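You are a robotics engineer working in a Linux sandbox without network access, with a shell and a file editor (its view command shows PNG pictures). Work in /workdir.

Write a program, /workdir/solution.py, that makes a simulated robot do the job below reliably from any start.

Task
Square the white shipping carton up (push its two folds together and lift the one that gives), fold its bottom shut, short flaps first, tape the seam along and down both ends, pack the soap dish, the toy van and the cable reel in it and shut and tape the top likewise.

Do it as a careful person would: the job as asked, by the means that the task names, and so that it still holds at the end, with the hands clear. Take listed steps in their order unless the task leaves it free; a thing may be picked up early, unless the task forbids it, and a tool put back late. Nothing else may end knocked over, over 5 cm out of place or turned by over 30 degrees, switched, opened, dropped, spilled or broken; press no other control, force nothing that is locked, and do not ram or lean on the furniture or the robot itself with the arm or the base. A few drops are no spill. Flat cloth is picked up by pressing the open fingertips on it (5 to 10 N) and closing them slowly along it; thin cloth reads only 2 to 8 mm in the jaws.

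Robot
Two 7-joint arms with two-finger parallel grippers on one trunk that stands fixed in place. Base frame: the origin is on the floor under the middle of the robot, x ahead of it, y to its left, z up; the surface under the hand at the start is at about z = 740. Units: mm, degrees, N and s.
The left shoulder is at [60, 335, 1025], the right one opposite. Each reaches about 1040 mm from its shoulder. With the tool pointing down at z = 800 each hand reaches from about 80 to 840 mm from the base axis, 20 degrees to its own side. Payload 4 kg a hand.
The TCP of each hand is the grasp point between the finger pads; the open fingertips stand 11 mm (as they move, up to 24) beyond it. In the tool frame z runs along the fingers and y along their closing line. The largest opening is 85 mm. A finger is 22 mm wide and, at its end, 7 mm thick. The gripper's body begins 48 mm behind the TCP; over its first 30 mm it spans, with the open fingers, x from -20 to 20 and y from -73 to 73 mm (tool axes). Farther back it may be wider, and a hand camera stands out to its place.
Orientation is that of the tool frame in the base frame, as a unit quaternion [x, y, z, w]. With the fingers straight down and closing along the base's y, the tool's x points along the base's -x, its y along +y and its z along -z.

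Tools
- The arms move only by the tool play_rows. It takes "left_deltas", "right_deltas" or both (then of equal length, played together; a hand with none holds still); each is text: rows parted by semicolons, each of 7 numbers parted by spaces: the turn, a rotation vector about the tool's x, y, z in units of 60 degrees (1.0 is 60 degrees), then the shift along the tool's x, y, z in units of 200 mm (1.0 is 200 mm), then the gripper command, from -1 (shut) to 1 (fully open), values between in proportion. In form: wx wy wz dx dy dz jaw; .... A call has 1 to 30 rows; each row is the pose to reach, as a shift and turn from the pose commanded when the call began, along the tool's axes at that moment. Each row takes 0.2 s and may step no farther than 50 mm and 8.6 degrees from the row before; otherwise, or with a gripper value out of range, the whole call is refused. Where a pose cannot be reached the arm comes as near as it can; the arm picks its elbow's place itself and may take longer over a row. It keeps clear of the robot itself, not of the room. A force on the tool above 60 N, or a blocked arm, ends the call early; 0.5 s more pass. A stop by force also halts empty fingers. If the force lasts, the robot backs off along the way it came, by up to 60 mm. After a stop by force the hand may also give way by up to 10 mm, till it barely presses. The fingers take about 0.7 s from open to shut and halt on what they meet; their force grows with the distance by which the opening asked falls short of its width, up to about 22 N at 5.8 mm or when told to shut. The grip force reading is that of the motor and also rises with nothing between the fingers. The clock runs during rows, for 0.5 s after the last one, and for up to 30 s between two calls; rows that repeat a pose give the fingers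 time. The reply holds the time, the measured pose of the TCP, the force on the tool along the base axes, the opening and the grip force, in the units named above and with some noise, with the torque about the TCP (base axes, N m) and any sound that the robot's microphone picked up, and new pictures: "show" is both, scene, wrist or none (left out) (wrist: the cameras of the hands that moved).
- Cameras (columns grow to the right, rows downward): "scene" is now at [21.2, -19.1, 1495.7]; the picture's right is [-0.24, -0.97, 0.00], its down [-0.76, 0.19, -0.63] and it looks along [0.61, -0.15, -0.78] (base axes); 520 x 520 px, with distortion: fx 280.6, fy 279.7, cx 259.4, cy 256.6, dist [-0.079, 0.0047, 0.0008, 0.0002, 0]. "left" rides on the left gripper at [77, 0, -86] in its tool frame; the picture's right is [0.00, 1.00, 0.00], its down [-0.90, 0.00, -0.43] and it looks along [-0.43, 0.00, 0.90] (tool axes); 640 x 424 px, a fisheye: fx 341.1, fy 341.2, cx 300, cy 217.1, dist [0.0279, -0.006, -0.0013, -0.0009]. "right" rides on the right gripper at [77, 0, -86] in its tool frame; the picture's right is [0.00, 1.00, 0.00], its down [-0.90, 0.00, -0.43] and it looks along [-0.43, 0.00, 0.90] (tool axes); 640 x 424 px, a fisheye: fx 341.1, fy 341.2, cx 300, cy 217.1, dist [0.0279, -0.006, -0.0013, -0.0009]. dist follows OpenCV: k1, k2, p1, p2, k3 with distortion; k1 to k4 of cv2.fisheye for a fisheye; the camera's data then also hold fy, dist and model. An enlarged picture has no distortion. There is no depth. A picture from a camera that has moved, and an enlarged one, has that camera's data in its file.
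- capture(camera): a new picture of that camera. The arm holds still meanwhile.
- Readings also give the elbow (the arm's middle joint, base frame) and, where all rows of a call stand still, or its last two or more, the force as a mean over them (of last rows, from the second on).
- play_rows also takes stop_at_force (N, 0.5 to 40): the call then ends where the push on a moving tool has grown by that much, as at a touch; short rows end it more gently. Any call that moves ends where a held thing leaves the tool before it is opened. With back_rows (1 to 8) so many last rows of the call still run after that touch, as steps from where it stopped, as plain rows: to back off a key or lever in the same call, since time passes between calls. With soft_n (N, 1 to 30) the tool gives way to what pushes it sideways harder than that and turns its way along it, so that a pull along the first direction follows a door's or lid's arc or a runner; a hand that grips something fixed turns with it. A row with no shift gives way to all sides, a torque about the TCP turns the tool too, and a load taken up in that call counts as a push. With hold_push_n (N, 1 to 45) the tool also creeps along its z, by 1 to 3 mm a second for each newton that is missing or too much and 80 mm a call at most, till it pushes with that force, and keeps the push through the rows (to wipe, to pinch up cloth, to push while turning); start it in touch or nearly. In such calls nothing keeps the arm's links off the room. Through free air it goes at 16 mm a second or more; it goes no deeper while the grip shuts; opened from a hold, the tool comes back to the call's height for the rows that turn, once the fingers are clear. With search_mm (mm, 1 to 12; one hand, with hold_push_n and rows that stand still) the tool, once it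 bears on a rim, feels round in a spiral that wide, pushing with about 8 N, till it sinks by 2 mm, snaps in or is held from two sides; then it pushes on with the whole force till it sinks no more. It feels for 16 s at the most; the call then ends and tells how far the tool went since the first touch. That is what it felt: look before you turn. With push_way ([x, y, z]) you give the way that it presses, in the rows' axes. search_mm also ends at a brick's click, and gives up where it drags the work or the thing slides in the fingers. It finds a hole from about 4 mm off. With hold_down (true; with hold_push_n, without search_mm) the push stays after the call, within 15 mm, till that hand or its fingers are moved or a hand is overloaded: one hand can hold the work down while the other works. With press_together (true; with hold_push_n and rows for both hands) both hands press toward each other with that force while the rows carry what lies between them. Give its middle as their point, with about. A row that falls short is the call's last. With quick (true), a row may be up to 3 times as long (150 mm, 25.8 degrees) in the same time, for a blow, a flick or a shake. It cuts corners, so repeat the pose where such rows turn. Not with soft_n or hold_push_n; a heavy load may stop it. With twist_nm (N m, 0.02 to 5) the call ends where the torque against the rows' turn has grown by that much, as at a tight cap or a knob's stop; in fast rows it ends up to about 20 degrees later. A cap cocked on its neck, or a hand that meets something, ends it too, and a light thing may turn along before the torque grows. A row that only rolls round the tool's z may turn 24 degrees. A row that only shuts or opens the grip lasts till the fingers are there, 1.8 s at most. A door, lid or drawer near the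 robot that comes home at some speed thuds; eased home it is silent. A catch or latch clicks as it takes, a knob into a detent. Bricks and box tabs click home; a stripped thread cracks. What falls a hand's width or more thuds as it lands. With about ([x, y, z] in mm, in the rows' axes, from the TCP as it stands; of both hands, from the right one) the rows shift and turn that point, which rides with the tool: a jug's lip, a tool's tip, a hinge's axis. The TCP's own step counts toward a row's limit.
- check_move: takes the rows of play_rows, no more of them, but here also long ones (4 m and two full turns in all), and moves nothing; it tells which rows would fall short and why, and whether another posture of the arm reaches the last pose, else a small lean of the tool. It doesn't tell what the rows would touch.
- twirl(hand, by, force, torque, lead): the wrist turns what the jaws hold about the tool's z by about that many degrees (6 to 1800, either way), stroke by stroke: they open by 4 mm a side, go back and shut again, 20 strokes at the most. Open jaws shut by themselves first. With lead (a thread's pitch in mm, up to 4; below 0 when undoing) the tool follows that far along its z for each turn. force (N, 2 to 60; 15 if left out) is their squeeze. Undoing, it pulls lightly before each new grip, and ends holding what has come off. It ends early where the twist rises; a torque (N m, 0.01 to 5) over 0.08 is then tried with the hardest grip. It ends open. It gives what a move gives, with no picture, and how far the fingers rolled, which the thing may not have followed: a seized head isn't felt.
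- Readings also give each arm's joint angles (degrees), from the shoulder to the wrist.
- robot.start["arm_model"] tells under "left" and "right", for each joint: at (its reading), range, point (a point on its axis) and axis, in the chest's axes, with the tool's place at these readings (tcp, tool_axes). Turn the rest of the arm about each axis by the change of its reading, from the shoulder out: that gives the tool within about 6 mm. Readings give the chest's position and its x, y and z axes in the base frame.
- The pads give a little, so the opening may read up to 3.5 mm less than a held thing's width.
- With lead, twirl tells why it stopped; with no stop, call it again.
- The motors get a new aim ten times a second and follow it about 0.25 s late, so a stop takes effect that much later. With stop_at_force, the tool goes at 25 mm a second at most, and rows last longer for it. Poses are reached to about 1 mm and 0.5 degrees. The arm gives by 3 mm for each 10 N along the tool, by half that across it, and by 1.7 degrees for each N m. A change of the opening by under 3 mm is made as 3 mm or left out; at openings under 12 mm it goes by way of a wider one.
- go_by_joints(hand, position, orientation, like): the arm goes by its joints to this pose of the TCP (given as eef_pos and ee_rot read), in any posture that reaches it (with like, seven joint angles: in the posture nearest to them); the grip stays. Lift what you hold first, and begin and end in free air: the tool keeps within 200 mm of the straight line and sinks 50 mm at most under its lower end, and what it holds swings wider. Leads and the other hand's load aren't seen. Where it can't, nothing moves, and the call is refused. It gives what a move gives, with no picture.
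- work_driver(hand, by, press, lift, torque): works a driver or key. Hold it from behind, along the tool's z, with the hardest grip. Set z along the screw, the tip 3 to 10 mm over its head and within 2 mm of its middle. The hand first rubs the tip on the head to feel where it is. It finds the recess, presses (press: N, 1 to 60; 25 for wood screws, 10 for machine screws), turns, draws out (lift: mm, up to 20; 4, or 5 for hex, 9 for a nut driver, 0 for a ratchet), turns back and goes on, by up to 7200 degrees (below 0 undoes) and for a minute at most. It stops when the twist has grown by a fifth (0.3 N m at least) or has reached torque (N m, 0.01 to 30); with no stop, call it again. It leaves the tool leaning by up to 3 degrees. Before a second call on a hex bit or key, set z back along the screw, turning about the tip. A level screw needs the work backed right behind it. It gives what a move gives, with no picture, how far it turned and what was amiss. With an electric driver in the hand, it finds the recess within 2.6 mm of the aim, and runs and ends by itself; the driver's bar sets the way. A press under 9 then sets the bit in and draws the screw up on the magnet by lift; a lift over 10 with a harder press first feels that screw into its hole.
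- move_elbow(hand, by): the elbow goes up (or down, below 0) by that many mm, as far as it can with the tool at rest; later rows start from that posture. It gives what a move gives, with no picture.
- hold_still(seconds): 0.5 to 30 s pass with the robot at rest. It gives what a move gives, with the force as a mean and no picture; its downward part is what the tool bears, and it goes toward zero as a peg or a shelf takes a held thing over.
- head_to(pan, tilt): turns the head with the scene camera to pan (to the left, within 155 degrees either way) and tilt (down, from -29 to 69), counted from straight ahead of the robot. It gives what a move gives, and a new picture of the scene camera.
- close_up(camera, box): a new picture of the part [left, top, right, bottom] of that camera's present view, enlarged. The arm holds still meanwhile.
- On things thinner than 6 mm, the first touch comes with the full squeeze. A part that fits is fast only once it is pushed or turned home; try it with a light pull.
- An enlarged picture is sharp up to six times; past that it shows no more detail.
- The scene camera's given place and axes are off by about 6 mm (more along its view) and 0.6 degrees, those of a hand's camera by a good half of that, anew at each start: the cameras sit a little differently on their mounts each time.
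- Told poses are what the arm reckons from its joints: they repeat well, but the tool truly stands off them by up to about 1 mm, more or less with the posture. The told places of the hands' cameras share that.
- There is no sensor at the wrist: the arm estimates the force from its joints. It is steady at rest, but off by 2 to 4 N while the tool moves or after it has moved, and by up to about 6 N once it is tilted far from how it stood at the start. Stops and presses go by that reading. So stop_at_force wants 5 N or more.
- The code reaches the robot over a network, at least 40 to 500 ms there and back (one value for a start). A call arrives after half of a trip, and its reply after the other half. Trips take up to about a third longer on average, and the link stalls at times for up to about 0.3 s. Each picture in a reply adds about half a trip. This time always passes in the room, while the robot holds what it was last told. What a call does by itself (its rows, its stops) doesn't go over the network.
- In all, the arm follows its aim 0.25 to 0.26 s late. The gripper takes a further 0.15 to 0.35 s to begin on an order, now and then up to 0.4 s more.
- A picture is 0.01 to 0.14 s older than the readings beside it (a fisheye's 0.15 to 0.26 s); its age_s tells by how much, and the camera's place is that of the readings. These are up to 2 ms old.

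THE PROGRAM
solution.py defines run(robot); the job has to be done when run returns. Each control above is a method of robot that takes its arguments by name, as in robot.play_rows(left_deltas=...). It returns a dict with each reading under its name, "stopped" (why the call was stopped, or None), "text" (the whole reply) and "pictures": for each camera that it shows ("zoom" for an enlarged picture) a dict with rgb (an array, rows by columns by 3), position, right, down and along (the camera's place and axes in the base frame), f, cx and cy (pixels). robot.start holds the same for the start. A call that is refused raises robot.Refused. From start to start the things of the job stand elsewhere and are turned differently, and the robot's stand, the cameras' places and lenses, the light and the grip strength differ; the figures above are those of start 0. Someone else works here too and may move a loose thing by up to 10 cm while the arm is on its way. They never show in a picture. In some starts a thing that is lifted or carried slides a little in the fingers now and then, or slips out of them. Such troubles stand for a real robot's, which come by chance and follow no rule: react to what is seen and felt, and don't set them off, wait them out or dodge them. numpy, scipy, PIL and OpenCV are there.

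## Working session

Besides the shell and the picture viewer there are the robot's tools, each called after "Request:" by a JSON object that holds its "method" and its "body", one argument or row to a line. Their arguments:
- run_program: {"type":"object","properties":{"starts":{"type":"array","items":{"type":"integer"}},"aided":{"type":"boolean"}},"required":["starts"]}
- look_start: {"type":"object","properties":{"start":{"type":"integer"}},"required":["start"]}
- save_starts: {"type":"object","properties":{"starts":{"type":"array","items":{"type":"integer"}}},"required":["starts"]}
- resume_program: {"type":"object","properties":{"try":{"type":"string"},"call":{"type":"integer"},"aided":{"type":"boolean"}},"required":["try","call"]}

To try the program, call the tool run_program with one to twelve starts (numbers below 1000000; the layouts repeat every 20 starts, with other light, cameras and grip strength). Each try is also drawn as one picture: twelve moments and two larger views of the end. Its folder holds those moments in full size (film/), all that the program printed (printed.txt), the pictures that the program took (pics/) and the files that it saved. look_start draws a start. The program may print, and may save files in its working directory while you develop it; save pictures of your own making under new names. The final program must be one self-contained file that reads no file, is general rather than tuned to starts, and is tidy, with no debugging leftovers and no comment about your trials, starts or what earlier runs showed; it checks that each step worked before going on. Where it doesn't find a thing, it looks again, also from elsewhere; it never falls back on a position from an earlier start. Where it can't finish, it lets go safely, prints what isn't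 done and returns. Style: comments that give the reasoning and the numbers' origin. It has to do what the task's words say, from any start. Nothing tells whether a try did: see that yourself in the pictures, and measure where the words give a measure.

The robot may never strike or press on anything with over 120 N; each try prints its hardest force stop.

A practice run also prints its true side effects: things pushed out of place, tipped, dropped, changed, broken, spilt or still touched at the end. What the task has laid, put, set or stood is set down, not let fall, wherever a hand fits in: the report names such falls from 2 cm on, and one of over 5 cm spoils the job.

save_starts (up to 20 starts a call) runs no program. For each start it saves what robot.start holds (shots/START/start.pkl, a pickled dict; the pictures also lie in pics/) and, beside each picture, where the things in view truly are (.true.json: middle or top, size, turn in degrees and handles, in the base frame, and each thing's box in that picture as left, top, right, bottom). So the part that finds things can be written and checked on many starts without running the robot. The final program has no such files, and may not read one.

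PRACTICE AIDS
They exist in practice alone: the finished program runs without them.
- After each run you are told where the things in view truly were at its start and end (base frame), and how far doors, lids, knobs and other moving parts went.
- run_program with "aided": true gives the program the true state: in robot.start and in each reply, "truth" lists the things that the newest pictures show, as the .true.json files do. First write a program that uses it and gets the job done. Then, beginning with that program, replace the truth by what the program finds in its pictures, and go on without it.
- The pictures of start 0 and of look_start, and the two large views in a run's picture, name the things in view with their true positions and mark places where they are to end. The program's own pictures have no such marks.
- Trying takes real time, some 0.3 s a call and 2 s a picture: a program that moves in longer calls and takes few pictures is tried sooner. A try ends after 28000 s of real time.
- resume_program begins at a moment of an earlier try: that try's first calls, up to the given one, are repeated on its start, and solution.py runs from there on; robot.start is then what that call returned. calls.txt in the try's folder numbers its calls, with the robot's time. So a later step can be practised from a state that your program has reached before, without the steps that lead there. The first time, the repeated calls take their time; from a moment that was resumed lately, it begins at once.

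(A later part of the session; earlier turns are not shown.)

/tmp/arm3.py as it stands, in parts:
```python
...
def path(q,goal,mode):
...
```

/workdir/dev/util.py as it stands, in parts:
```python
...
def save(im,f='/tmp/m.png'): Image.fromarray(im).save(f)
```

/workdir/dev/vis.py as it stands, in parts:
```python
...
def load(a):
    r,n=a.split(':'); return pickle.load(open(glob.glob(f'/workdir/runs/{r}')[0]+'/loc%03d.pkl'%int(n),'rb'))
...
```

```bash
cd /workdir; cat src/f_carton.py
```

```text
# ---------------------------------------------------------------- the carton

class Carton:
    """Squares, moves, turns and folds the carton, and knows its shape and its place."""

    def __init__(self, hands, scene):
        self.hands, self.scene = hands, scene
        self.shape, self.place = Tube(), None
        self.berth = None       # where it is to stand for the present step
        self.offsets = []       # where along its folds it has been pushed while flat

    def frame(self, place=None):
        """The centre, the way to the left hand's end, and the way to the near long wall."""
        origin, along, across = table_frame(self.place if place is None else place)
        return origin + Z * self.shape.centre, along, across

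    def is_at(self, place, mm, degrees):
        off = self.place[:3] - place[:3]
        return np.linalg.norm(off[:2]) < mm and abs(off[2]) < degrees

    def approach(self, stance):
        """A place that the hands have set is truer than a picture, unless that is far off.
        Away from its berth there may be no room to work on the carton."""
        seen = self.scene.approach(self.shape, self.place, stance)
        if not self.is_at(seen, 7, 4):
            self.place = seen
        if self.berth is not None and not self.is_at(self.berth, 25, 8):
            raise Trouble("the carton has been moved")

    # ------------------------------------------------------------ squaring

    def fold_poses(self, place, offset, angle, squeeze, left_tilt=9, slide=0, floor=(0, 0)):
        """Shut fingers with a pad's corner in the groove of each fold.

        The groove is 3.3 mm above the table. The left fold stays there while the right
        one swings about the far edge of the lower wall. The squeeze is the overtravel of
        each hand along the diagonal; slide moves the whole carton to the right.
        """
        origin, along, across = table_frame(place)
        origin = origin + across * offset - along * slide
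        c, s = cos_sin(angle)
        left = origin + along * 100 + Z * 3.3
        right = origin - along * (100 + 140 * c) + Z * (3.3 + 140 * s)
        # A leaning pad stands on its outer corner, which lifts the inner one.
        lift = max(0, 2 * PAD * cos_sin(left_tilt)[1] - 3)
        return {"left": tips_at(left - along * squeeze + Z * (lift + floor[0]),
                                leaning(along, left_tilt, along), edge=-1),
                "right": tips_at(right + unit(left - right) * squeeze + Z * floor[1],
                                 leaning(-along, 20, -along), edge=-1)}

    def best_offset(self):
        """Where along the folds to push. The board may lie close to the right fold, and the
        left one close under the shoulder. Where the carton stayed flat is a poor choice too."""
        def drawback(offset):
            left = self.fold_poses(self.place, offset, 2, -14)["left"]
            return (clutter(view, self.place, beside[None] + across * offset).sum()
                    + strain("left", left, 260) + 40 * self.offsets.count(offset))

        view, = self.hands.look("scene")
        origin, along, across = table_frame(self.place)
        beside = origin + block(range(-295, -254, 5), range(-25, 26, 5), (0,)) @ [along, across, Z]
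        return min(sorted(range(-40, 41, 10), key=abs), key=drawback)

    def feel_table(self, poses):
        """How much higher than in these poses each hand finds the table."""
        hands = self.hands
        hands.go(all_moved(poses, 14 * Z))
        hands.go(all_moved(poses, -12 * Z), stop_at_force=6)
        hands.go(15, all_moved({hand: hands.aim[hand] for hand in HANDS}, -4 * Z))
        floor = [hands.pose(hand).position[2] - poses[hand].position[2] + 0.3 for hand in HANDS]
        if abs(floor[0] - floor[1]) > 3.5 or min(hands.held_back(hand)[2] for hand in HANDS) < 1:
            raise Trouble("the fingers did not come down on bare table")
        return floor

    def open_up(self):
        """Pushes the folds together and lifts the right one till the walls are upright."""
        hands, offset = self.hands, self.best_offset()
        self.place = self.scene.approach(self.shape, self.place, lambda place: all_moved(
            self.fold_poses(place, offset, max(place[3], 2), -14), 130 * Z))
        flat = self.place[3] < 12
        start = 2 if flat else min(self.place[3], 85)

        def at(*arguments):
            return self.fold_poses(self.place, offset, *arguments, floor=floor)

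        floor = (0, 0)
        if flat:
            self.offsets.append(offset)
            floor = self.feel_table(at(2, -14))
        hands.go(100, at(start, -14), 25, at(start, 0))
        # 20 mm of overtravel is about 30 N, which the first degrees need. Later 3 N do.
        for angles in ((2, 4, 8, 14, 22, 30), range(35, 91, 5)):
            hands.go(18 if angles[0] < 30 else 40, *(
                at(angle, np.interp(angle, (2, 8, 14, 22, 30, 35), (20, 21, 14, 8, 5, 3)),
                   np.interp(angle, (30, 90), (9, 21)), np.interp(angle, (30, 90), (0, 70)))
                for angle in angles if angle >= start or angle == angles[-1] > start))
        # With 3 mm of overtravel downward the right hand holds the walls up alone.
        upright = at(90, 2, 21, 70)
        hands.go(10, {"left": upright["left"], "right": moved(upright["right"], -3 * Z)})
        _, along, _ = self.frame()
        self.place = vec(*(self.place[:2] - 70 * along[:2]), self.place[2], 90)
        clear = moved(upright["left"], 25 * along + 8 * Z)
        hands.go({"left": clear}, {"left": moved(clear, 20 * along + 170 * Z)},
                 {"left": self.on_back_wall(90, 30)}, 100, {"left": self.on_back_wall(90, 4)},
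                 12, {"left": self.on_back_wall(90, -7)},
                 75, {"right": moved(upright["right"], 60 * unit(140 * Z - 200 * along))})

    def on_back_wall(self, angle, gap):
        """Half-open left fingers on the upper wall, 25 mm from the fold that was lifted."""
        origin, along, _ = table_frame(self.place)
        c, s = cos_sin(angle)
        point = origin - along * (55 + 140 * c) + Z * (6.5 + 140 * s + gap)
        return tips_at(point, leaning(along, 15, along), 50, edge=1)

    def overfold(self, start, end, dwell):
        """Drags the upper wall on to an angle, lets the creases creep, and eases it back."""
        def at(angle, gaps):
            return {"left": self.on_back_wall(angle, np.interp(angle, (100, 125), gaps))}

        self.hands.go(40, *(at(angle, (-7, -3)) for angle in np.linspace(start, end, 12)))
        self.hands.wait(dwell)
        self.hands.go(40, *(at(angle, (2, -1)) for angle in np.linspace(end, 90, 10)),
                      150, {"left": self.on_back_wall(90, 60)})

    def square(self):
        """The creases spring back by 50 degrees. Held at their limit of 135 for some
        seconds, they come to rest at 90."""
        for dwell in (10, 20, 30, None):
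            self.place = self.scene.find(self.shape, self.place, 180)
            angle = self.place[3]
            if 85 < angle < 100:
                self.shape, self.place = Lying(OPEN), self.place[:3]
                return
            if dwell and angle < 65:
                self.open_up()
                self.overfold(90, 135, dwell)
            elif dwell and angle < 90:
                self.hands.travel({"left": self.on_back_wall(angle, 25)})
                self.hands.go(25, {"left": self.on_back_wall(angle, -7)})
                self.overfold(angle, 135, dwell)
        raise Trouble(f"the walls stand at {angle:.0f} degrees")

    # ------------------------------------------------------------ moving and turning

    def pinch_poses(self, place, gap):
        """Shut fingertips on the two end walls, above the centre of gravity."""
        centre, along, _ = self.frame(place)
        return {hand: tips_at(centre + side * along * (END + CARD + gap) + 25 * Z,
                              leaning(side * along, 18, along), edge=-side)
                for hand, side in zip(HANDS, (1, -1))}

    def squeeze(self, poses_at, gap):
        """Closes both hands on the end walls, and checks that the carton is between them."""
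        self.hands.go(120, poses_at(12), 25, poses_at(gap))
        left, right = (self.hands.held_back(hand) for hand in HANDS)
        if not 3 < (left - right) @ self.frame()[1] < 22:
            raise Trouble("the hands did not meet the carton's end walls")

    def bring_to(self, berth):
        """Lifts the carton just off the table between two fingertips, and sets it there."""
        if self.berth is berth:
            return
        at, self.berth = self.pinch_poses, None
        self.approach(lambda place: all_moved(at(place, 25), 130 * Z))
        if not self.is_at(berth, 12, 4):
            self.hands.go(at(self.place, 20))
            self.squeeze(lambda gap: at(self.place, gap), -5)       # about 8 N
            way = [all_moved(at(place, -5), 12 * Z) for place in np.linspace(self.place, berth, 9)]
            self.hands.go(30, way[0], 70, *way[1:], 25, all_moved(way[-1], -13 * Z),
                          40, at(berth, 12), 200, all_moved(at(berth, 25), 60 * Z))
            self.place = berth
        self.berth = berth

    def clamp_poses(self, place, height, roll, gap):
        """Half-open fingers on the end walls, leaning out by 50 degrees, and rolled about
        the carton's length. Their two tips make the carton follow the roll."""
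        origin, along, _ = table_frame(place)
        up = turn_by(roll * along) @ Z
        point = origin + Z * height + up * 28       # keeps the hands off the table
        return {hand: tips_at(point + side * along * (END + CARD + gap),
                              tool_axes(-side * along - 0.84 * up, up), 40, edge=1)
                for hand, side in zip(HANDS, (1, -1))}

    def roll_over(self, before, after, rolls):
        """Turns the carton about its length, from one height of its centre to another."""
        def at(height, roll, gap):
            return self.clamp_poses(self.place, height, roll, gap)

        self.hands.go(at(before + 30, 10, 30), at(before + 30, rolls[0], 30),
                      at(before, rolls[0], 25))
        self.squeeze(lambda gap: at(before, rolls[0], gap), -6)         # about 9 N
        # The carton's corners swing on a circle; the centre stays so high that they clear.
        steps = np.linspace(0, 90, 13)
        way = [at(before * cos_sin(a)[0] + after * cos_sin(a)[1] + 10, roll, -6)
               for a, roll in zip(steps, np.linspace(*rolls, len(steps)))]
        self.hands.go(40, way[0], 100, *way[1:], 25, at(after - 3, rolls[1], -6),
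                      40, at(after, rolls[1], 25), 200, at(after + 60, 10, 45))

    def quarter_turn(self, after, away):
        """Turns the carton's upper side away from the robot or toward it, and looks from
        the ends whether it has come to its new shape. The wrists reach from a roll of
        -38 degrees (toward the robot) to +52."""
        def stance(place, shape):
            return all_moved(self.clamp_poses(place, shape.centre, 0, 40), 110 * Z)

        def likeness(shape):
            """Part of the wrong shape fits too, but only some centimetres aside."""
            place, share = fit(views, shape, self.place, 80)
            return share - np.linalg.norm(place[:2] - self.place[:2]) / 100

        before = self.shape
        self.approach(lambda place: stance(place, before))
        try:
            self.roll_over(before.centre, after.centre, (-38, 52) if away else (52, -38))
        except Trouble:
            self.hands.retreat()
        self.hands.travel(stance(self.place, after), TABLE)
        views = self.hands.look(*HANDS)
        self.shape = max((before, after), key=likeness)
        if self.shape is before:
            raise Trouble("the carton did not turn")

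    # ------------------------------------------------------------ flaps

    def flap_poses(self, place, short, angle, gap=0):
        """A shut fingertip on the outer face of each short or long flap. The two push
        against each other, so the light carton stays where it is."""
        centre, along, across = self.frame(place)
        if short:       # upright toward the end, to dip into the carton
            way, half, hinge, tilt = along, END, SHORT_HINGE, np.interp(angle, (60, 120), (15, 0))
        else:           # leaning toward the end, when the fingertips come close together
            way, half, hinge, tilt = across, SIDE, LONG_HINGE, np.interp(angle, (0, 60), (10, 25))
        c, s = cos_sin(angle)
        poses = {}
        for hand, out in zip(HANDS, (way, -way)):
            point, normal = centre + out * (half - 49 * s) + Z * (hinge + 49 * c), out * c + Z * s
            camera = camera_side(hand, centre + out * half, heading_of(out))
            axes = leaning(out, tilt, heading(camera))
            stand_off = CARD + gap + abs(normal @ axes[:, :2]) @ (PAD, 7)
            poses[hand] = tips_at(point + normal * stand_off, axes)
        return poses

    def push_on_flaps(self):
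        return max(np.linalg.norm(self.hands.read(hand, "force")) for hand in HANDS)

    def fold_short_flaps(self, dwell=16):
        """They spring back by 55 degrees, and have to rest flat for the long ones to
        pass over them. So they are folded far into the carton, and held there."""
        def at(angle, gap=0):
            return self.flap_poses(self.place, True, angle, gap)

        self.approach(lambda place: all_moved(self.flap_poses(place, True, 0, 30), 90 * Z))
        self.hands.go(at(0, 25), 100, *(at(angle) for angle in np.linspace(0, 152, 20)))
        self.hands.wait(dwell)
        self.hands.go(100, *(at(angle) for angle in np.linspace(152, 80, 9)), 200, at(80, 60))
        self.shape = Box(self.shape.centre, 90, self.shape.long)

    def fold_long_flaps(self):
        """Folds them flat for a while. They rise to about 50 degrees again, which is low
        enough for one hand to press both down."""
        def at(angle, gap=0, place=None):
            return self.flap_poses(self.place if place is None else place, False, angle, gap)

        self.approach(lambda place: all_moved(at(0, 70, place), 90 * Z))
        # From outside and below the tips, so that flaps which lean outward are caught too.
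        self.hands.go(all_moved(at(0, 70), -22 * Z), 120, all_moved(at(0, 5), -15 * Z),
                      *(at(angle) for angle in (0, 7, 14, 21)))
        for angle in (26, 32):
            self.hands.go(60, at(angle))
            if self.push_on_flaps() > 18:       # free flaps take 7 N
                self.hands.go(at(0, 25))
                return False
        self.hands.go(100, *(at(angle) for angle in np.linspace(37.5, 90, 8)), 10, at(90, -4))
        flat = all(1 < self.hands.held_back(hand)[2] < 7.5 for hand in HANDS)
        self.hands.wait(10)
        self.hands.go(100, *(at(angle) for angle in np.linspace(90, 37.5, 8)), 200, at(37.5, 40))
        self.shape = Box(self.shape.centre, 90, 50)
        if not flat:
            raise Trouble("the long flaps did not both lie flat")
        return True

    def shut_long_flaps(self):
        """Where they run against the short flaps' edges, those are folded in once more."""
        for dwell in (25, 30):
            if self.fold_long_flaps():
                return
            self.fold_short_flaps(dwell)
        if not self.fold_long_flaps():
            raise Trouble("the long flaps do not pass over the short ones")

    def spread_long_flaps(self):
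        """Bends them outward, because the hand with its camera is wider than the carton.
        Both cameras face the robot, away from what stands behind."""
        def at(angle, gap=0, place=None):
            centre, _, across = self.frame(place)
            c, s = cos_sin(angle)
            poses = {}
            for hand, out, tilt in zip(HANDS, (-across, across), (15 * c, 25)):
                camera = camera_side(hand, centre + out * SIDE, heading_of(across))
                axes, normal = leaning(out, tilt, heading(camera)), Z * s - out * c
                reach = np.interp(angle, (0, 40), (57, 40))     # away from the flap's tip
                point = centre + out * (SIDE + reach * s) + Z * (LONG_HINGE + reach * c)
                stand_off = CARD + gap + abs(normal @ axes[:, :2]) @ (PAD, 7)
                poses[hand] = tips_at(point + normal * stand_off, axes)
            return poses

        self.approach(lambda place: all_moved(at(0, 0, place), 110 * Z))
        self.hands.go(all_moved(at(0, 12), 30 * Z), 80, at(0, 12),
                      *(at(angle) for angle in np.linspace(0, 80, 11)))
        self.hands.wait(2)
        self.hands.go(100, *(at(angle) for angle in np.linspace(80, 30, 7)),
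                      200, all_moved(at(30), 70 * Z))
        self.shape = Box(self.shape.centre, 0, -40)
        self.hands.park("left")
```

View /workdir/runs/059_start99/film.png

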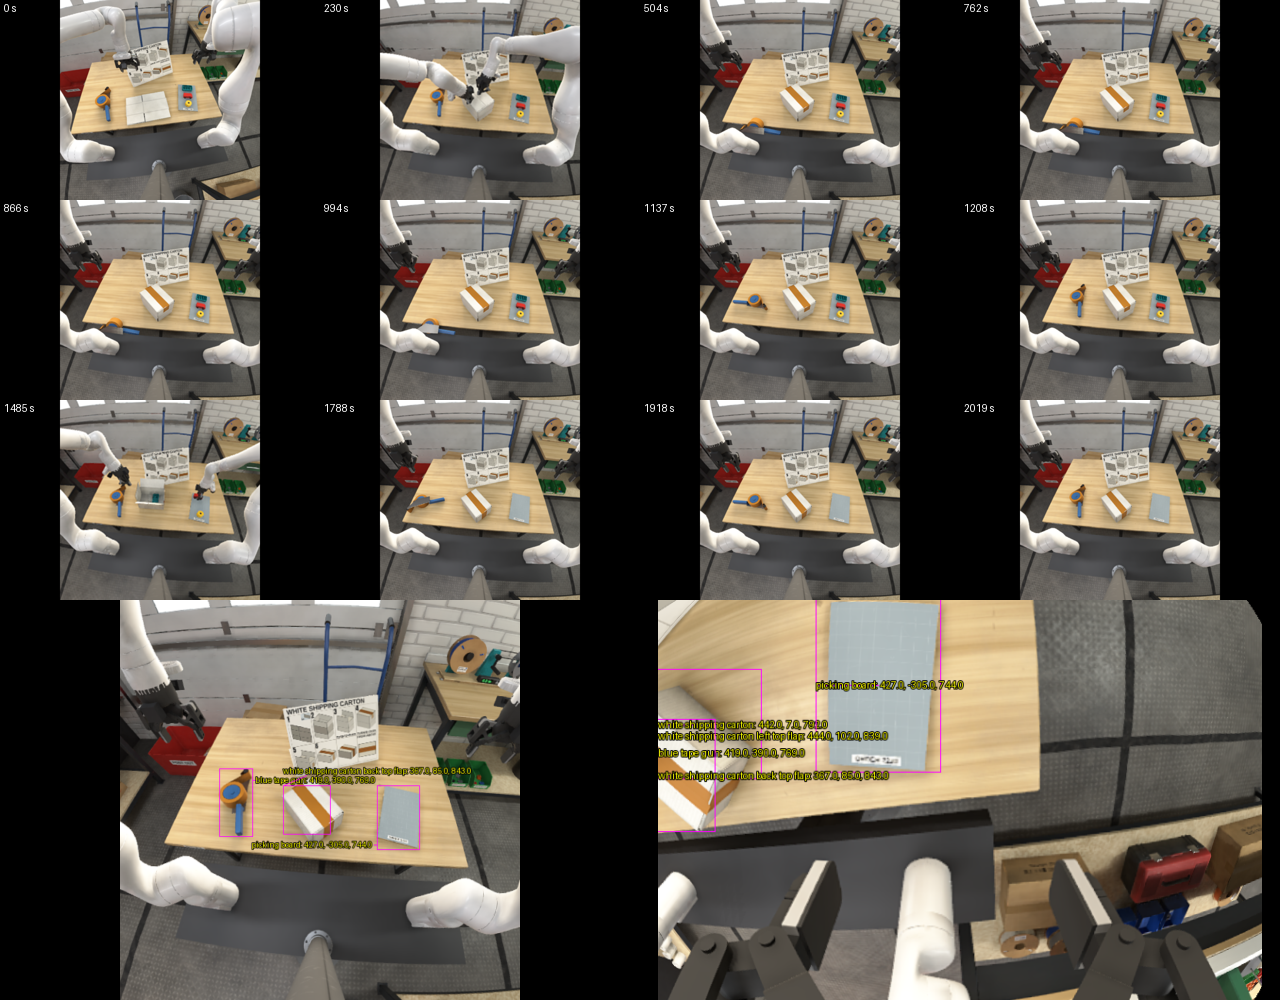

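```bash
cd /workdir; ls dev; cat dev/tapes.py; cat dev/hooks.py; cat dev/res.py; cat dev/dropped4.py; cat src/e_scene.py
```

```text
build.sh
dropped.py
dropped2.py
dropped3.py
dropped4.py
e1.py
e10.py
e11.py
e12.py
e13.py
e14.py
e15.py
e16.py
e17.py
e18.py
e19.py
e2.py
e20.py
e21.py
e22.py
e23.py
e3.py
e4.py
e5.py
e6.py
e7.py
e8.py
e9.py
fg.py
hooks.py
lay.py
lib0.py
lib1.py
mk.sh
mock.py
mont.py
raw.py
res.py
sub.py
tapes.py
util.py
vis.py
"""tapes.py RUN -> the is_taped views of each start (bottom L,R, top L,R), from loc pkls"""
import sys,glob,pickle
from PIL import Image, ImageDraw
rows=[]
for r in sorted(glob.glob(f'/workdir/runs/{sys.argv[1]}*')):
    last={}
    for f in sorted(glob.glob(r+'/loc*.pkl')):
        d=pickle.load(open(f,'rb')); k=d['thing']
        if k[0]=='Box' and k[2:]==(90,90) and len(d['pics'])==2 and (k[1]<100 or k[1] not in last): last[k[1]]=d['pics']
    rows.append((r.split('/')[-1],[p['rgb'] for k in sorted(last,reverse=True) for p in last[k]]))
w,h=200,170; W=Image.new('RGB',(8*w,h*((len(rows)+1)//2)))
for n,(name,ps) in enumerate(rows):
    for k,p in enumerate(ps):
        im=Image.fromarray(p).crop((130,70,470,360)).resize((w-2,h-2)); ImageDraw.Draw(im).text((2,2),name,fill=(255,0,255)); W.paste(im,((n%2*4+k)*w,n//2*h))
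W.save('/tmp/m.png')


# ================= DEV HOOKS =================
import pickle, base64, time, traceback, sys
np.set_printoptions(precision=1, suppress=True, linewidth=200)
LOG = open('log.txt', 'a')
TRUTH = {}
def log(*a):
    print(*a, file=LOG); LOG.flush()
def say(*a):
    print(*a); log(*a)
def f0(v): return '[' + ' '.join('%.0f' % x for x in v) + ']'
def f1(v): return '[' + ' '.join('%.1f' % x for x in v) + ']'
_call = Hands.call
NCALL = [0]; HH = []
def call(self, control, **a):
    if not HH: HH.append(self)
    r = _call(self, control, **a); NCALL[0] += 1
    t = r.get('truth')
    if t:
        for th in (t['things'] if isinstance(t, dict) else t): TRUTH[th['name'].replace('white shipping carton ', '')] = th
    extra = [l for l in r['text'].split('\n') if not l.startswith(('time', 'left_', 'right_', 'chest', 'head')) and 'joints allow' not in l and 'stops so far' not in l and 'picture' not in l]
    if extra and control != 'capture': log('   TEXT', NCALL[0], ' / '.join(extra)[:260])
    if control == 'go_by_joints': h = a['hand']; log(NCALL[0], 't%.0f' % r['time'], 'JOINTS', h, f0(self.read(h, 'eef_pos')), f0(self.read(h, 'joint angles')))
    return r
Hands.call = call
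_go = Hands.go
def go(self, *s, **o):
    who = sys._getframe(1).f_code.co_name
    try: return _go(self, *s, **o)
    finally:
        used = [h for h in HANDS if any(h in x for x in s if isinstance(x, dict))]
        log(NCALL[0], 't%.0f' % self.readings['time'], who, *('| %s p%s e%s F%s M%s w%.0f q%s' % (h[0].upper(), f0(self.read(h, 'eef_pos')), f1(self.held_back(h)), f1(self.read(h, 'force')), f1(self.read(h, 'moment')), self.read(h, 'grip_width'), f0(self.read(h, 'joint angles'))) for h in used))
Hands.go = go
def true_place(thing):
    if isinstance(thing, HeldGun):
        t = TRUTH.get('blue tape gun'); log('  GUN', t and {k: t[k] for k in ('centre', 'yaw', 'tilt', 'handles') if k in t}, 'model centre', f1(thing.points(vec(0, 0, 0), 38)), f1(thing.points(vec(0, 0, 0), 0))); return None
    if isinstance(thing, FallenGun):
        t = TRUTH.get('blue tape gun'); log('  GUN', t and {k: t[k] for k in ('centre', 'yaw', 'tilt', 'handles') if k in t}); return None
    if thing.name == 'carton':
        i = TRUTH.get('inside')
        if not i: return None
        yaw = i['yaw'] + 180; top = vec(*i['top'])
        if isinstance(thing, (Tube, Lying)):
            return vec(*(top + 45 * heading(yaw - 90))[:2], wrap(yaw), TRUTH.get('left wall', {}).get('now', 0))
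        yaw = wrap(yaw - 70, 180) + 70; th = TRUTH.get('left wall', {}).get('now', 90)
        return vec(*(top - 72 * cos_sin(th)[0] * heading(yaw))[:2], yaw)
    t = TRUTH.get('blue tape gun' if thing is GUN else thing.name)
    return vec(*t['centre'][:2], t['yaw']) if t else None
def shape_key(s): return ('Tube',) if isinstance(s, Tube) else ('Lying', s.shape[0][:, 1].max()) if isinstance(s, Lying) else ('Box', s.centre, s.short, s.long) if isinstance(s, Box) else (s.name,)
_fit = fit; NLOC = [0]
def fit(views, thing, guess, reach):
    place, share = _fit(views, thing, guess, reach); t = true_place(thing); NLOC[0] += 1
    log('  LOC', NLOC[0], *shape_key(thing), len(views), 'guess', f0(guess), 'seen', f1(place), '%.2f' % share, *(('err', f1(place[:len(t)] - t[:len(place)])) if t is not None else ()))
    pickle.dump(dict(pics=[{**v.camera, 'position': v.eye} for v in views], thing=shape_key(thing), guess=guess, reach=reach, true=t, truth=dict(TRUTH)), open('loc%03d.pkl' % NLOC[0], 'wb'))
    return place, share
_init = Trouble.__init__
def tinit(self, *a):
    _init(self, *a); log('!! TROUBLE', NCALL[0], *(f'{f.name}:{f.lineno}' for f in traceback.extract_stack()[-5:-1] if f.name != 'call'), str(a[0])[:250])
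Trouble.__init__ = tinit
def state(job):
    c = job.carton
    return dict(cal=job.hands.camera_error, aim={h: tuple(p) for h, p in job.hands.aim.items()}, laden=job.hands.laden, place=c.place, shape=shape_key(c.shape), home=job.gun.home, berths=job.berths, berth=next((k for k, b in job.berths.items() if b is c.berth), None), goods={t.name: p for t, p in job.packer.places.items()})
def restore(job, d):
    job.hands.aim = {h: Pose(*p) for h, p in d['aim'].items()}; job.hands.laden = d['laden']; job.carton.place = d['place']
    job.carton.shape = globals()[d['shape'][0]](*d['shape'][1:]); job.gun.home = d['home']; job.berths = d['berths']; job.carton.berth = job.berths.get(d.get('berth'))
    job.packer.places = {t: d['goods'][t.name] for t in PACKING if t.name in d['goods']}
def summary(job):
    if not TRUTH: return ''
    TRUTH.clear(); job.hands.call('capture', camera='scene'); o = ''
    for k, t in sorted(TRUTH.items()):
        if 'now' in t and abs(t['now']) > 3 and k not in ('right wall', 'back wall'): o += '%s=%.0f ' % (''.join(w[0] for w in k.split()), t['now'])
    t = true_place(job.carton.shape)
    if t is not None and job.carton.place is not None: o += 'err' + f0(job.carton.place[:3] - t[:3])
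    return o
ARM = {'left': {'at': [3.31, 17.16, -31.73, 79.21, 8.97, 86.14, 145.47], 'range': [[-175.0, 175.0], [-126.0, 126.0], [-175.0, 175.0], [2.0, 145.0], [-175.0, 175.0], [-117.0, 117.0], [-175.0, 175.0]], 'point': [[60.0, 330.0, -128.4], [60.3, 335.4, 0.0], [122.6, 338.1, 201.0], [181.1, 329.3, 403.0], [348.9, 206.3, 389.9], [436.0, 146.3, 382.8], [435.8, 146.3, 215.3]], 'axis': [[0.0, 0.0, -1.0], [0.0577, 0.9983, 0.0], [0.2945, -0.017, 0.9555], [0.5508, 0.8201, -0.1551], [0.8223, -0.565, -0.0676], [0.5664, 0.8242, 0.0004], [-0.0001, 0.0006, -1.0]], 'slides': [False, False, False, False, False, False, False], 'tcp': [435.8, 146.4, 73.3], 'tool_axes': [[-1.0, -0.0005, 0.0001], [-0.0005, 1.0, 0.0006], [-0.0001, 0.0006, -1.0]]}, 'right': {'at': [-42.15, 23.64, -87.69, 83.18, 23.79, 95.23, 137.07], 'range': [[-175.0, 175.0], [-126.0, 126.0], [-175.0, 175.0], [2.0, 145.0], [-175.0, 175.0], [-117.0, 117.0], [-175.0, 175.0]], 'point': [[60.0, -330.0, -128.4], [56.4, -334.0, 0.0], [114.6, -395.3, 192.7], [173.0, -447.8, 388.0], [320.7, -302.2, 409.9], [397.7, -230.1, 419.7], [397.9, -230.0, 252.3]], 'axis': [[0.0, 0.0, 1.0], [0.6711, 0.7414, 0.0], [-0.2972, 0.2691, -0.9161], [-0.6516, 0.6442, 0.4006], [-0.7283, -0.679, -0.0928], [-0.6818, 0.7315, -0.0011], [-0.002, -0.0004, 1.0]], 'slides': [False, False, False, False, False, False, False], 'tcp': [398.2, -229.9, 110.2], 'tool_axes': [[-1.0, -0.001, -0.002], [-0.001, 1.0, 0.0004], [0.002, 0.0004, -1.0]]}}
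def run(robot):
    if RESUME:
        robot.start.setdefault('arm_model', ARM); d = pickle.loads(base64.b64decode(RESUME))[1]; Hands.calibrate = lambda s, h: d.get('cal', {}).get(h, vec(0, 0, 0))
    job = Job(robot); log('CAL', job.hands.camera_error); steps = job.steps(); first = 0
    if RESUME:
        first, d = pickle.loads(base64.b64decode(RESUME)); restore(job, d)
    if CUSTOM: steps = CUSTOM(job, steps)
    for number, (name, berth, step) in enumerate(steps):
        if number < first: continue
        if number >= STOP: break
        log('==', number, name)
        try: bad = not job.attempt(berth, step)
        except Exception: bad = 'python'; say(traceback.format_exc()[-600:])
        if bad:
            say('FAIL', number, name); log(summary(job))
            with suppress(Trouble): job.free_hands()
            return
        s = summary(job); log('-- done', number, 'call', NCALL[0], 't%.0f' % job.hands.readings['time'], s)
        pickle.dump((number + 1, state(job), job.hands.readings['time']), open('state%02d.pkl' % (number + 1), 'wb'))
    say('END t%.0f' % job.hands.readings['time'])
RESUME = None; STOP = 99; CUSTOM = None
import sys,pickle,base64,glob
run=glob.glob(f'/workdir/runs/{sys.argv[1]}')[0]; n=int(sys.argv[2])
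d=pickle.load(open(f'{run}/state{n:02d}.pkl','rb'))
print('RESUME=%r'%base64.b64encode(pickle.dumps(d[:2])).decode()); print(d[2],file=sys.stderr)
def CUSTOM(job, steps):
    h = job.hands
    for hand in HANDS: h.resync(hand)
    h.aim['left'] = h.aim['left']._replace(opening=0); job.gun.at_home = False
    def f():
        job.free_hands(); job.gun.recover()
    return [(a, None, f) for a, b, c in steps]
_bt = GunRescue.bring_to
NB = [0]
def bt(self, home):
    NB[0] += 1
    if NB[0] > 1: raise SystemError('second rescue')
    _bt(self, home)
GunRescue.bring_to = bt
# ---------------------------------------------------------------- keeping track of things

class Scene:
    """Finds things, and checks before each grasp that they are still where they were."""

    def __init__(self, hands):
        self.hands = hands
        self.views = []         # from the hands, at the last approach

    def overview(self, pan=5):
        self.hands.park(*(hand for hand in HANDS if hand not in self.hands.laden))
        self.hands.call("head_to", pan=pan, tilt=58)
        return self.hands.look("scene")

    def find(self, thing, guess, reach=280):
        """Looks with the head: ahead, to either side, and then together with the hands."""
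        for pan in (5, 30, -25):
            place = locate(self.overview(pan), thing, guess, reach)
            if place is not None:
                return place
        hand = "left" if guess[1] > 0 else "right"
        if hand not in self.hands.laden:
            self.hands.travel(looking_at(hand, *guess[:2]))
            place = locate(self.hands.look(hand), thing, guess, reach)
        if place is None:
            raise Trouble(f"the {thing.name} is not to be seen")
        return place

    def approach(self, thing, place, stance):
        """Brings hands to stance(place), and returns the place that their cameras show.
        If the thing has been moved meanwhile, the hands follow it. Glare can wash out half
        of its outline; once the head has seen it there too, the rest will do."""
        enough = thing.enough
        for _ in range(5):
            poses = stance(place)
            self.hands.travel(poses)
            self.views = self.hands.look(*poses)
            seen, share = fit(self.views, thing, place, 120)
            if share <= enough:
                place, enough = self.find(thing, place, 150), thing.enough / 2
            elif np.linalg.norm(seen[:2] - place[:2]) < 25:
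                return seen
            else:
                place = seen
        raise Trouble(f"the {thing.name} does not stay in one place")


def clutter(view, flat_place, points):
    """Which points of the table are taken by anything but the flat carton."""
    origin, along, across = table_frame(flat_place)
    on_carton = ((abs((points - origin) @ along + SIDE) < END + SIDE + 12)
                 & (abs((points - origin) @ across) < OPEN + 12))
    return ~on_carton & ~(view.sample("wood", points) > 0.5)


def free_spot(view, flat_place, wanted, xs, ys, room):
    """Of the spots at xs and ys, the one next to the wanted one that has bare table
    round it. Room is (to the front, to the back, to either side)."""
    spots = block(xs, ys, (TABLE,))
    patch = block(range(-room[0], room[1] + 1, 10), range(-room[2], room[2] + 1, 10), (0,))
    taken = clutter(view, flat_place, spots[:, None] + patch).mean(axis=1)
    return spots[np.argmin(3000 * taken + np.linalg.norm(spots[:, :2] - wanted, axis=1)), :2]
```

```bash
cd /workdir; for s in 96 98 101; do echo $s; ls runs/059_start$s/pics | grep png | tr '\n' ' '; echo; done; cat runs/059_start98/pics/$(ls runs/059_start98/pics | grep left.json | tail -1)
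```

```text
96
000_left.png 000_right.png 000_scene.png 003_scene.png 005_scene.png 007_scene.png 009_scene.png 011_scene.png 013_scene.png 017_left.png 018_right.png 039_scene.png 041_scene.png 045_left.png 046_right.png 054_left.png 055_right.png 063_left.png 064_right.png 068_left.png 069_right.png 078_left.png 079_right.png 086_left.png 087_right.png 109_left.png 120_scene.png 122_scene.png 126_right.png 197_left.png 198_right.png 201_left.png 202_right.png 209_left.png 210_right.png 219_left.png 220_right.png 223_left.png 224_right.png 236_left.png 237_right.png 240_left.png 241_right.png 260_right.png 270_left.png 271_right.png 279_left.png 280_right.png 285_right.png 295_left.png 296_right.png 307_left.png 308_right.png 314_right.png 324_left.png 325_right.png 333_left.png 334_right.png 337_left.png 338_right.png 345_left.png 346_right.png 353_left.png 354_right.png 369_left.png 378_scene.png 380_scene.png 384_right.png 451_scene.png 453_scene.png 456_left.png 459_left.png 467_scene.png 469_scene.png 472_left.png 480_scene.png 482_scene.png 485_left.png 493_scene.png 495_scene.png 498_left.png 509_scene.png 511_scene.png 514_left.png 528_scene.png 530_scene.png 533_left.png 543_scene.png 545_scene.png 548_left.png 551_left.png 552_right.png 555_left.png 556_right.png 
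98
000_left.png 000_right.png 000_scene.png 009_scene.png 011_scene.png 013_scene.png 015_scene.png 017_scene.png 019_scene.png 023_left.png 024_right.png 049_scene.png 051_scene.png 055_left.png 056_right.png 064_left.png 065_right.png 073_left.png 074_right.png 078_left.png 079_right.png 088_left.png 089_right.png 096_left.png 097_right.png 110_left.png 121_scene.png 123_scene.png 130_scene.png 132_scene.png 136_right.png 210_left.png 211_right.png 215_left.png 216_right.png 222_left.png 223_right.png 230_left.png 231_right.png 234_left.png 235_right.png 242_left.png 243_right.png 246_left.png 247_right.png 256_right.png 267_left.png 268_right.png 276_left.png 277_right.png 284_right.png 294_left.png 295_right.png 306_left.png 307_right.png 311_right.png 321_left.png 322_right.png 330_left.png 331_right.png 334_left.png 335_right.png 342_left.png 343_right.png 349_left.png 350_right.png 374_left.png 383_scene.png 385_scene.png 391_scene.png 393_scene.png 397_right.png 484_left.png 485_right.png 491_left.png 492_right.png 496_left.png 497_right.png 501_left.png 510_scene.png 512_scene.png 520_scene.png 522_scene.png 526_right.png 597_left.png 598_right.png 
101
000_left.png 000_right.png 000_scene.png 003_scene.png 005_scene.png 007_scene.png 009_scene.png 011_scene.png 013_scene.png 017_left.png 018_right.png 046_scene.png 048_scene.png 052_left.png 053_right.png 061_left.png 062_right.png 070_left.png 071_right.png 075_left.png 076_right.png 085_left.png 086_right.png 093_left.png 094_right.png 107_left.png 116_scene.png 118_scene.png 122_right.png 203_left.png 204_right.png 208_left.png 209_right.png 215_left.png 216_right.png 223_left.png 224_right.png 227_left.png 228_right.png 235_left.png 236_right.png 239_left.png 240_right.png 249_right.png 260_left.png 261_right.png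 269_left.png 270_right.png 275_right.png 285_left.png 286_right.png 297_left.png 298_right.png 306_right.png 316_left.png 317_right.png 325_left.png 326_right.png 330_left.png 331_right.png 338_left.png 339_right.png 345_left.png 346_right.png 364_left.png 373_scene.png 375_scene.png 379_right.png 460_left.png 461_right.png 468_left.png 469_right.png 472_left.png 473_right.png 477_left.png 486_scene.png 488_scene.png 492_right.png 567_left.png 568_right.png 
{"position": [596.8, 225.3, 1037.6], "right": [0.6688, -0.7434, -0.0034], "down": [-0.5645, -0.5109, 0.6483], "along": [-0.4837, -0.4317, -0.7614], "f": 341.1, "cx": 300.0, "cy": 217.1, "fy": 341.2, "dist": [0.0279, -0.006, -0.0013, -0.0009], "model": "fisheye", "age_s": 0.214}
```

```bash
cd /workdir; cat > dev/tapes2.py <<'EOF'
"""tapes2.py RUN [starts] -> /tmp/m.png: the last tape-check views (bottom L,R, top L,R) of each start, from pics/"""
import sys,glob,json,os
from PIL import Image, ImageDraw
def pairs(r):
    out=[]
    for f in sorted(glob.glob(r+'/pics/*_left.json'), key=lambda f:int(os.path.basename(f).split('_')[0])):
        n=int(os.path.basename(f).split('_')[0]); g=f'{r}/pics/{n+1:03d}_right.json'
        if not os.path.exists(g): continue
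        d=json.load(open(f)); a=d['along']
        if a[0]<-0.33 and a[1]<-0.3 and -0.78<a[2]<-0.745: out.append((d['position'][2]>1075,f[:-4]+'png',g[:-4]+'png'))
    return out
if __name__=='__main__':
    runs=sorted(glob.glob(f'/workdir/runs/{sys.argv[1]}_*'),key=lambda r:int(r.split('start')[-1]))
    if len(sys.argv)>2: runs=[r for r in runs if r.split('start')[-1] in sys.argv[2:]]
    w,h=230,195; W=Image.new('RGB',(8*w,h*((len(runs)+1)//2)))
    for n,r in enumerate(runs):
        p=pairs(r); print(r.split('/')[-1],[(b,os.path.basename(l)[:-9]) for b,l,_ in p])
        for j,bottom in enumerate((True,False)):
            q=[x for x in p if x[0]==bottom]
            for k,f in enumerate(q[-1][1:] if q else ()):
                im=Image.open(f).convert('RGB').crop((130,70,470,360)).resize((w-2,h-2)); ImageDraw.Draw(im).text((2,2),r.split('/')[-1],fill=(255,0,255)); W.paste(im,((n%2*4+2*j+k)*w,n//2*h))
    W.save('/tmp/m.png')
EOF
python3 dev/tapes2.py 059
```

```text
059_start96 [(True, '197'), (False, '555')]
059_start97 [(True, '204'), (False, '554')]
059_start98 [(True, '210'), (False, '484'), (False, '496'), (False, '597')]
059_start99 [(True, '533'), (False, '900')]
059_start100 [(True, '202'), (False, '457')]
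059_start101 [(True, '203'), (False, '460'), (False, '472'), (False, '567')]
059_start102 []
059_start103 [(True, '209'), (False, '505')]
059_start104 [(True, '219'), (False, '467')]
059_start105 [(True, '203'), (False, '532')]
059_start106 [(True, '213'), (False, '598')]
059_start107 [(True, '193'), (False, '451')]
```

View /tmp/m.png

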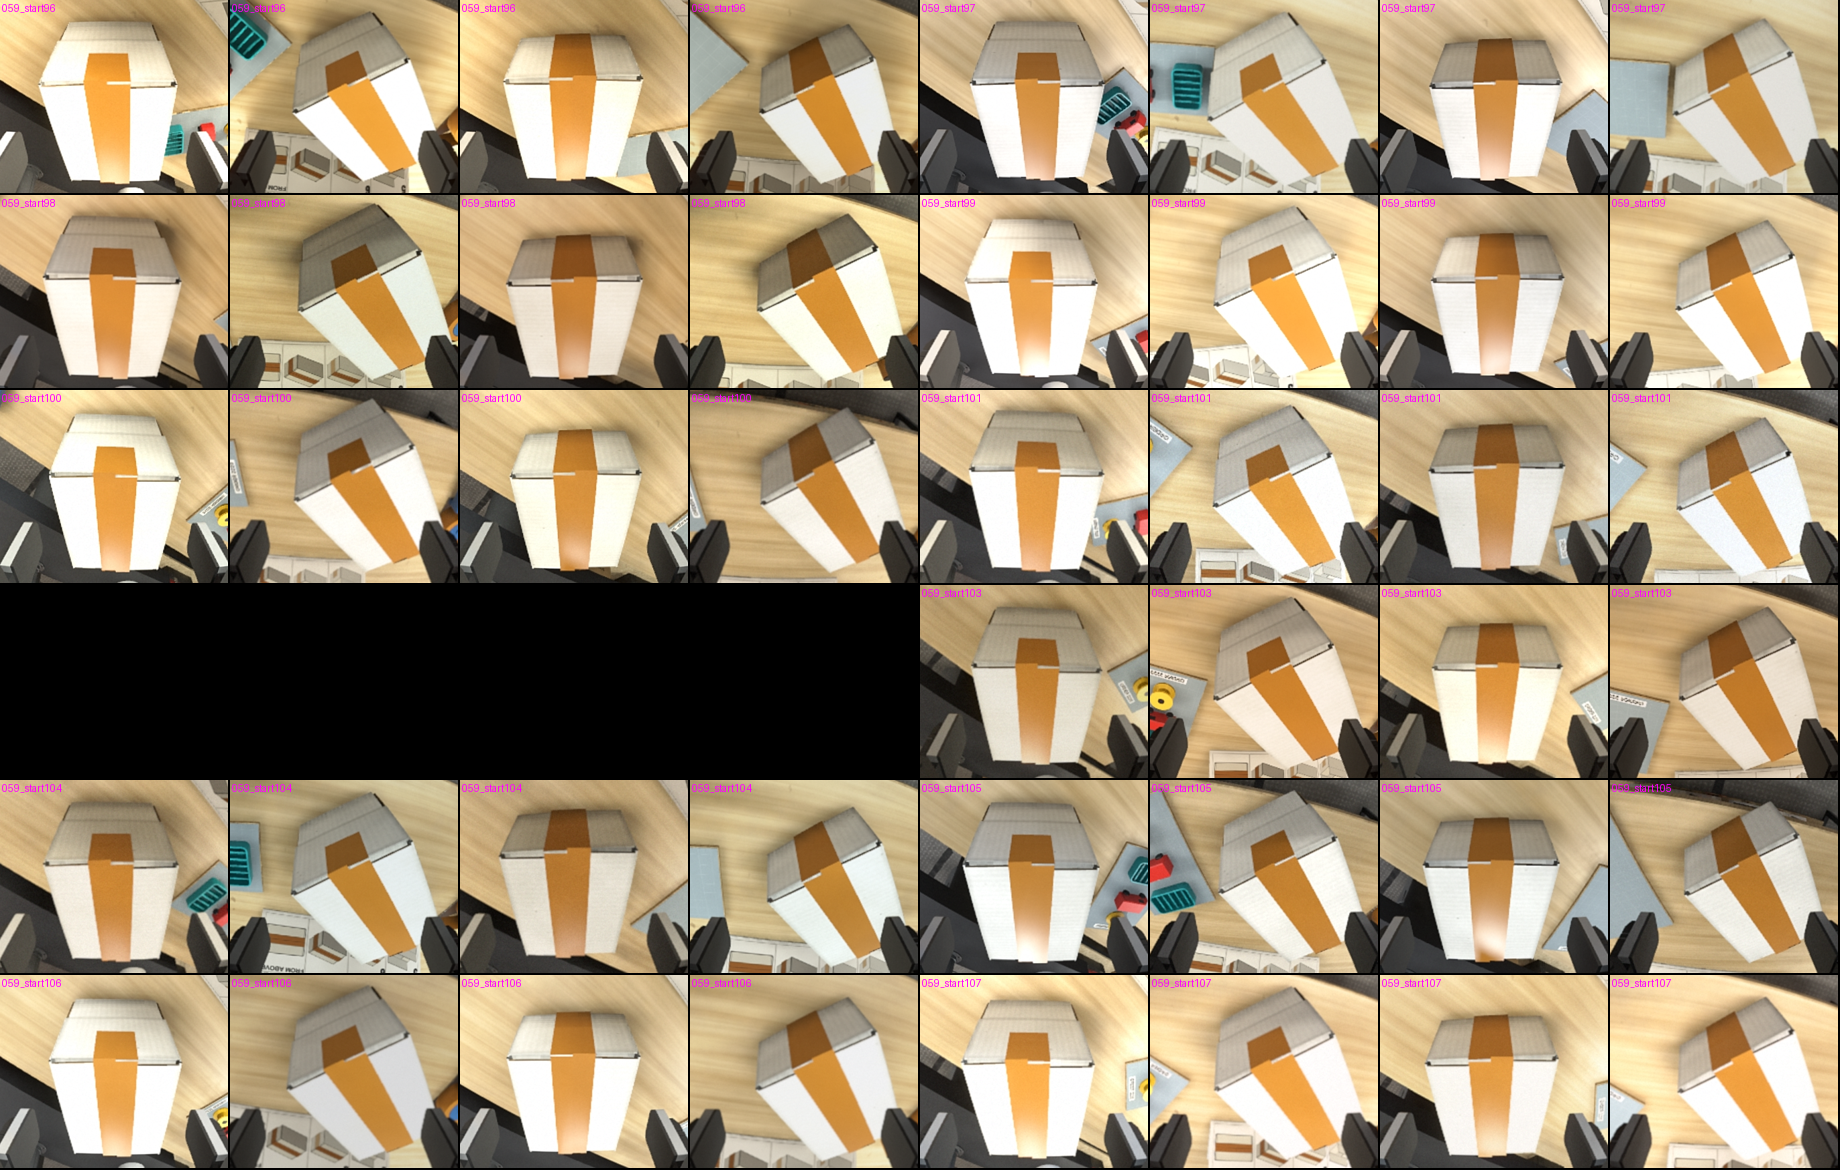

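```bash
cd /workdir; python3 - <<'EOF'
from PIL import Image
fs=['runs/059_start98/pics/484_left.png','runs/059_start98/pics/485_right.png','runs/059_start101/pics/460_left.png','runs/059_start101/pics/461_right.png']
W=Image.new('RGB',(1360,1160))
for k,f in enumerate(fs): W.paste(Image.open(f).convert('RGB').crop((130,70,470,360)).resize((680,580),Image.LANCZOS),(k%2*680,k//2*580))
W.save('/tmp/m.png')
EOF
cat src/c_vision.py
```

```text
# ---------------------------------------------------------------- vision
# Every thing is found the same way: the outline that its shape would have in a picture
# is slid over a map of the thing's colour, coarsely at first, then edge by edge.

def ramp(value, low, high):
    return np.clip((value - low) / (high - low), 0, 1)


class View:
    """A picture, its camera, and maps of how well each pixel matches each colour."""

    def __init__(self, picture, error=(0, 0, 0)):
        self.camera = picture
        self.axes = np.array([picture[k] for k in ("right", "down", "along")], float)
        self.eye = picture["position"] - error @ self.axes
        rgb = cv2.GaussianBlur(np.asarray(picture["rgb"], np.float32), (0, 0), 0.7)
        red, green, blue = np.log(rgb + 8).transpose(2, 0, 1)
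        # Log ratios don't change with shading. The wooden table, the warmest of the
        # large surfaces, serves as the reference for each camera's cast and gain.
        rg, gb, light = red - green, green - blue, rgb.max(axis=2)
        warmth = gb + rg / 2
        wood = light > 0.55 * np.percentile(light, 90)
        likely = wood & (gb > 0.1) & (gb < 0.65) & (rg > -0.05) & (rg < 0.35)
        wood = likely if likely.sum() > 500 else wood
        wood = wood & (abs(warmth - np.percentile(warmth[wood], 75)) < 0.08)
        rg, gb = rg - np.median(rg[wood]), gb - np.median(gb[wood])
        warmth, light = gb + rg / 2, light / np.median(light[wood])
        # Each colour's limits lie about midway between it and its nearest neighbour.
        self.maps = {
            "wood": (abs(warmth) < 0.17) & (light > 0.4),
            "white": ramp(-warmth, 0.08, 0.23) * ramp(light, 0.4, 0.55) * ramp(rg, -0.45, -0.3),
            "blue": ramp(-rg - gb, 0.55, 0.85) * ramp(-gb, 0.36, 0.46),
            "teal": ramp(-rg, 0.35, 0.65) * ramp(abs(gb + 0.27), 0.24, 0.15),
            "red": ramp(rg, 0.4, 0.75) * ramp(gb, 0.2, 0.05),
            "yellow": ramp(gb - rg, 0.08, 0.22) * ramp(gb, 0, 0.08) * ramp(abs(rg), 0.28, 0.18),
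            "orange": ramp(gb, 0.1, 0.25),
            "brown": ramp(warmth, 0.03, 0.17),
            "dark": ramp(light, 0.7, 0.45),
        }

    def pixels(self, points):
        """Where points show in the picture, by OpenCV's two lens models."""
        camera, k = self.camera, self.camera["dist"]
        x, y, z = np.moveaxis((points - self.eye) @ self.axes.T, -1, 0)
        if camera.get("model") == "fisheye":
            radius = np.hypot(x, y) + 1e-9
            t = np.arctan2(radius, z)
            t2 = t * t
            scale = t * (1 + t2 * (k[0] + t2 * (k[1] + t2 * (k[2] + t2 * k[3])))) / radius
            a, b = x * scale, y * scale
        else:
            a, b = x / np.maximum(z, 1), y / np.maximum(z, 1)
            r2 = np.minimum(a * a + b * b, 3)
            gain = 1 + r2 * (k[0] + r2 * (k[1] + r2 * k[4]))
            a, b = (a * gain + 2 * k[2] * a * b + k[3] * (r2 + 2 * a * a),
                    b * gain + k[2] * (r2 + 2 * b * b) + 2 * k[3] * a * b)
        return camera["cx"] + camera["f"] * a, camera["cy"] + camera["fy"] * b

    def sample(self, colour, points):
        """The colour's map at a 2-D array of points; NaN outside the picture."""
        columns, rows = self.pixels(points)
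        return cv2.remap(self.maps[colour].astype(np.float32), columns.astype(np.float32),
                         rows.astype(np.float32), cv2.INTER_LINEAR, borderValue=np.nan)


def outline(view, solids, spacing):
    """Points on the outline of some convex solids, as the view sees them.

    Returns the points, their outward directions, and the weights that make the points
    out of the solids' corners (so that they can follow a change of the shape).
    """
    corners = np.vstack(solids)
    sight = tool_axes(corners.mean(axis=0) - view.eye, view.axes[0])

    def flatten(points):
        seen = (points - view.eye) @ sight
        return (1000 * seen[:, :2] / np.maximum(seen[:, 2:], 1)).astype(np.float32)

    flat, first, hulls, weights, edges = flatten(corners), 0, [], [], []
    for solid in solids:
        ring = first + cv2.convexHull(flat[first:first + len(solid)], returnPoints=False)[:, 0]
        first += len(solid)
        hulls.append(flat[ring])
        for i, j in zip(ring, np.roll(ring, -1)):
            count = max(1, round(np.linalg.norm(corners[j] - corners[i]) / spacing))
            for t in (np.arange(count) + 0.5) / count:
                weights.append(np.zeros(len(corners)))
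                weights[-1][[i, j]] = 1 - t, t
                edges.append(corners[j] - corners[i])
    weights = np.array(weights)
    points = weights @ corners
    outward = unit(np.cross(edges, points - view.eye))
    free = np.array([all(cv2.pointPolygonTest(hull, tuple(map(float, p)), False) < 0
                         for hull in hulls) for p in flatten(points + 5 * outward)])
    return points[free], outward[free], weights[free]


def search(views, thing, guess, reach):
    """The place within reach of a guess at which the outline best parts the thing's
    colour from its surroundings. Probes 7 mm to either side bridge the 10 mm grid."""
    steps = np.arange(-reach, reach + 1, 10.0)
    shifts = np.array([(x, y, 0) for x in steps for y in steps])
    best, found = -1, guess
    for place in thing.variants(guess):
        score = np.zeros(len(shifts))
        for view, (colour, solids) in product(views, thing.layers(place)):
            points, outward, _ = outline(view, solids, thing.spacing)
            inner, outer = (view.sample(colour, shifts[:, None] + points + side * outward)
                            for side in (-7, 7))
            score += np.nan_to_num(inner - outer).mean(axis=1)
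        if score.max() > best:
            best, found = score.max(), place
            found[:2] += shifts[score.argmax(), :2]
    return found


def refine(views, thing, place):
    """Least-squares fit of the outline to the edges next to it.

    Returns the place, and the share of the outline in view that lies on an edge.
    """
    place = np.array(place, float)
    for window in (14, 10, 7, 7):
        offsets = np.arange(-window - 2, window + 3.0)
        nudged = [thing.layers(place + nudge) for nudge in np.eye(len(place))]
        slopes, errors, in_view = [], [], 0
        for view, ((colour, solids), *others) in product(views, zip(thing.layers(place), *nudged)):
            moves = [np.vstack(other) - np.vstack(solids) for _, other in others]
            points, outward, weights = outline(view, solids, thing.spacing / 2)
            profile = view.sample(colour, points[:, None] + offsets[:, None] * outward[:, None])
            seen = ~np.isnan(profile).any(axis=1)
            fall = np.nan_to_num(profile[:, :-4] - profile[:, 4:])
            peak = np.maximum(fall - 0.8 * fall.max(axis=1, keepdims=True), 0) + 1e-9
            edge = seen & (fall.max(axis=1) > 0.35)
            errors.append((peak @ offsets[2:-2] / peak.sum(axis=1))[edge])
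            slopes.append(np.stack([(weights @ m * outward).sum(axis=1) for m in moves], 1)[edge])
            in_view += seen.sum()
        slopes, errors = np.vstack(slopes), np.concatenate(errors)
        change = np.zeros(len(place))
        for _ in range(5):      # stray edges lose their weight; what no edge shows stays put
            trusted = slopes.T / (1 + ((errors - slopes @ change) / 4) ** 2)
            change = np.linalg.solve(trusted @ slopes + 0.3 * np.eye(len(place)), trusted @ errors)
        place += change
    return place, (abs(errors - slopes @ change) < 5).sum() / max(in_view, 20)


def fit(views, thing, guess, reach):
    return refine(views, thing, search(views, thing, guess, reach))


def locate(views, thing, guess, reach):
    """The thing's place within reach of a guess, or None if the views don't show it."""
    place, share = fit(views, thing, guess, reach)
    return place if share > thing.enough else None
```

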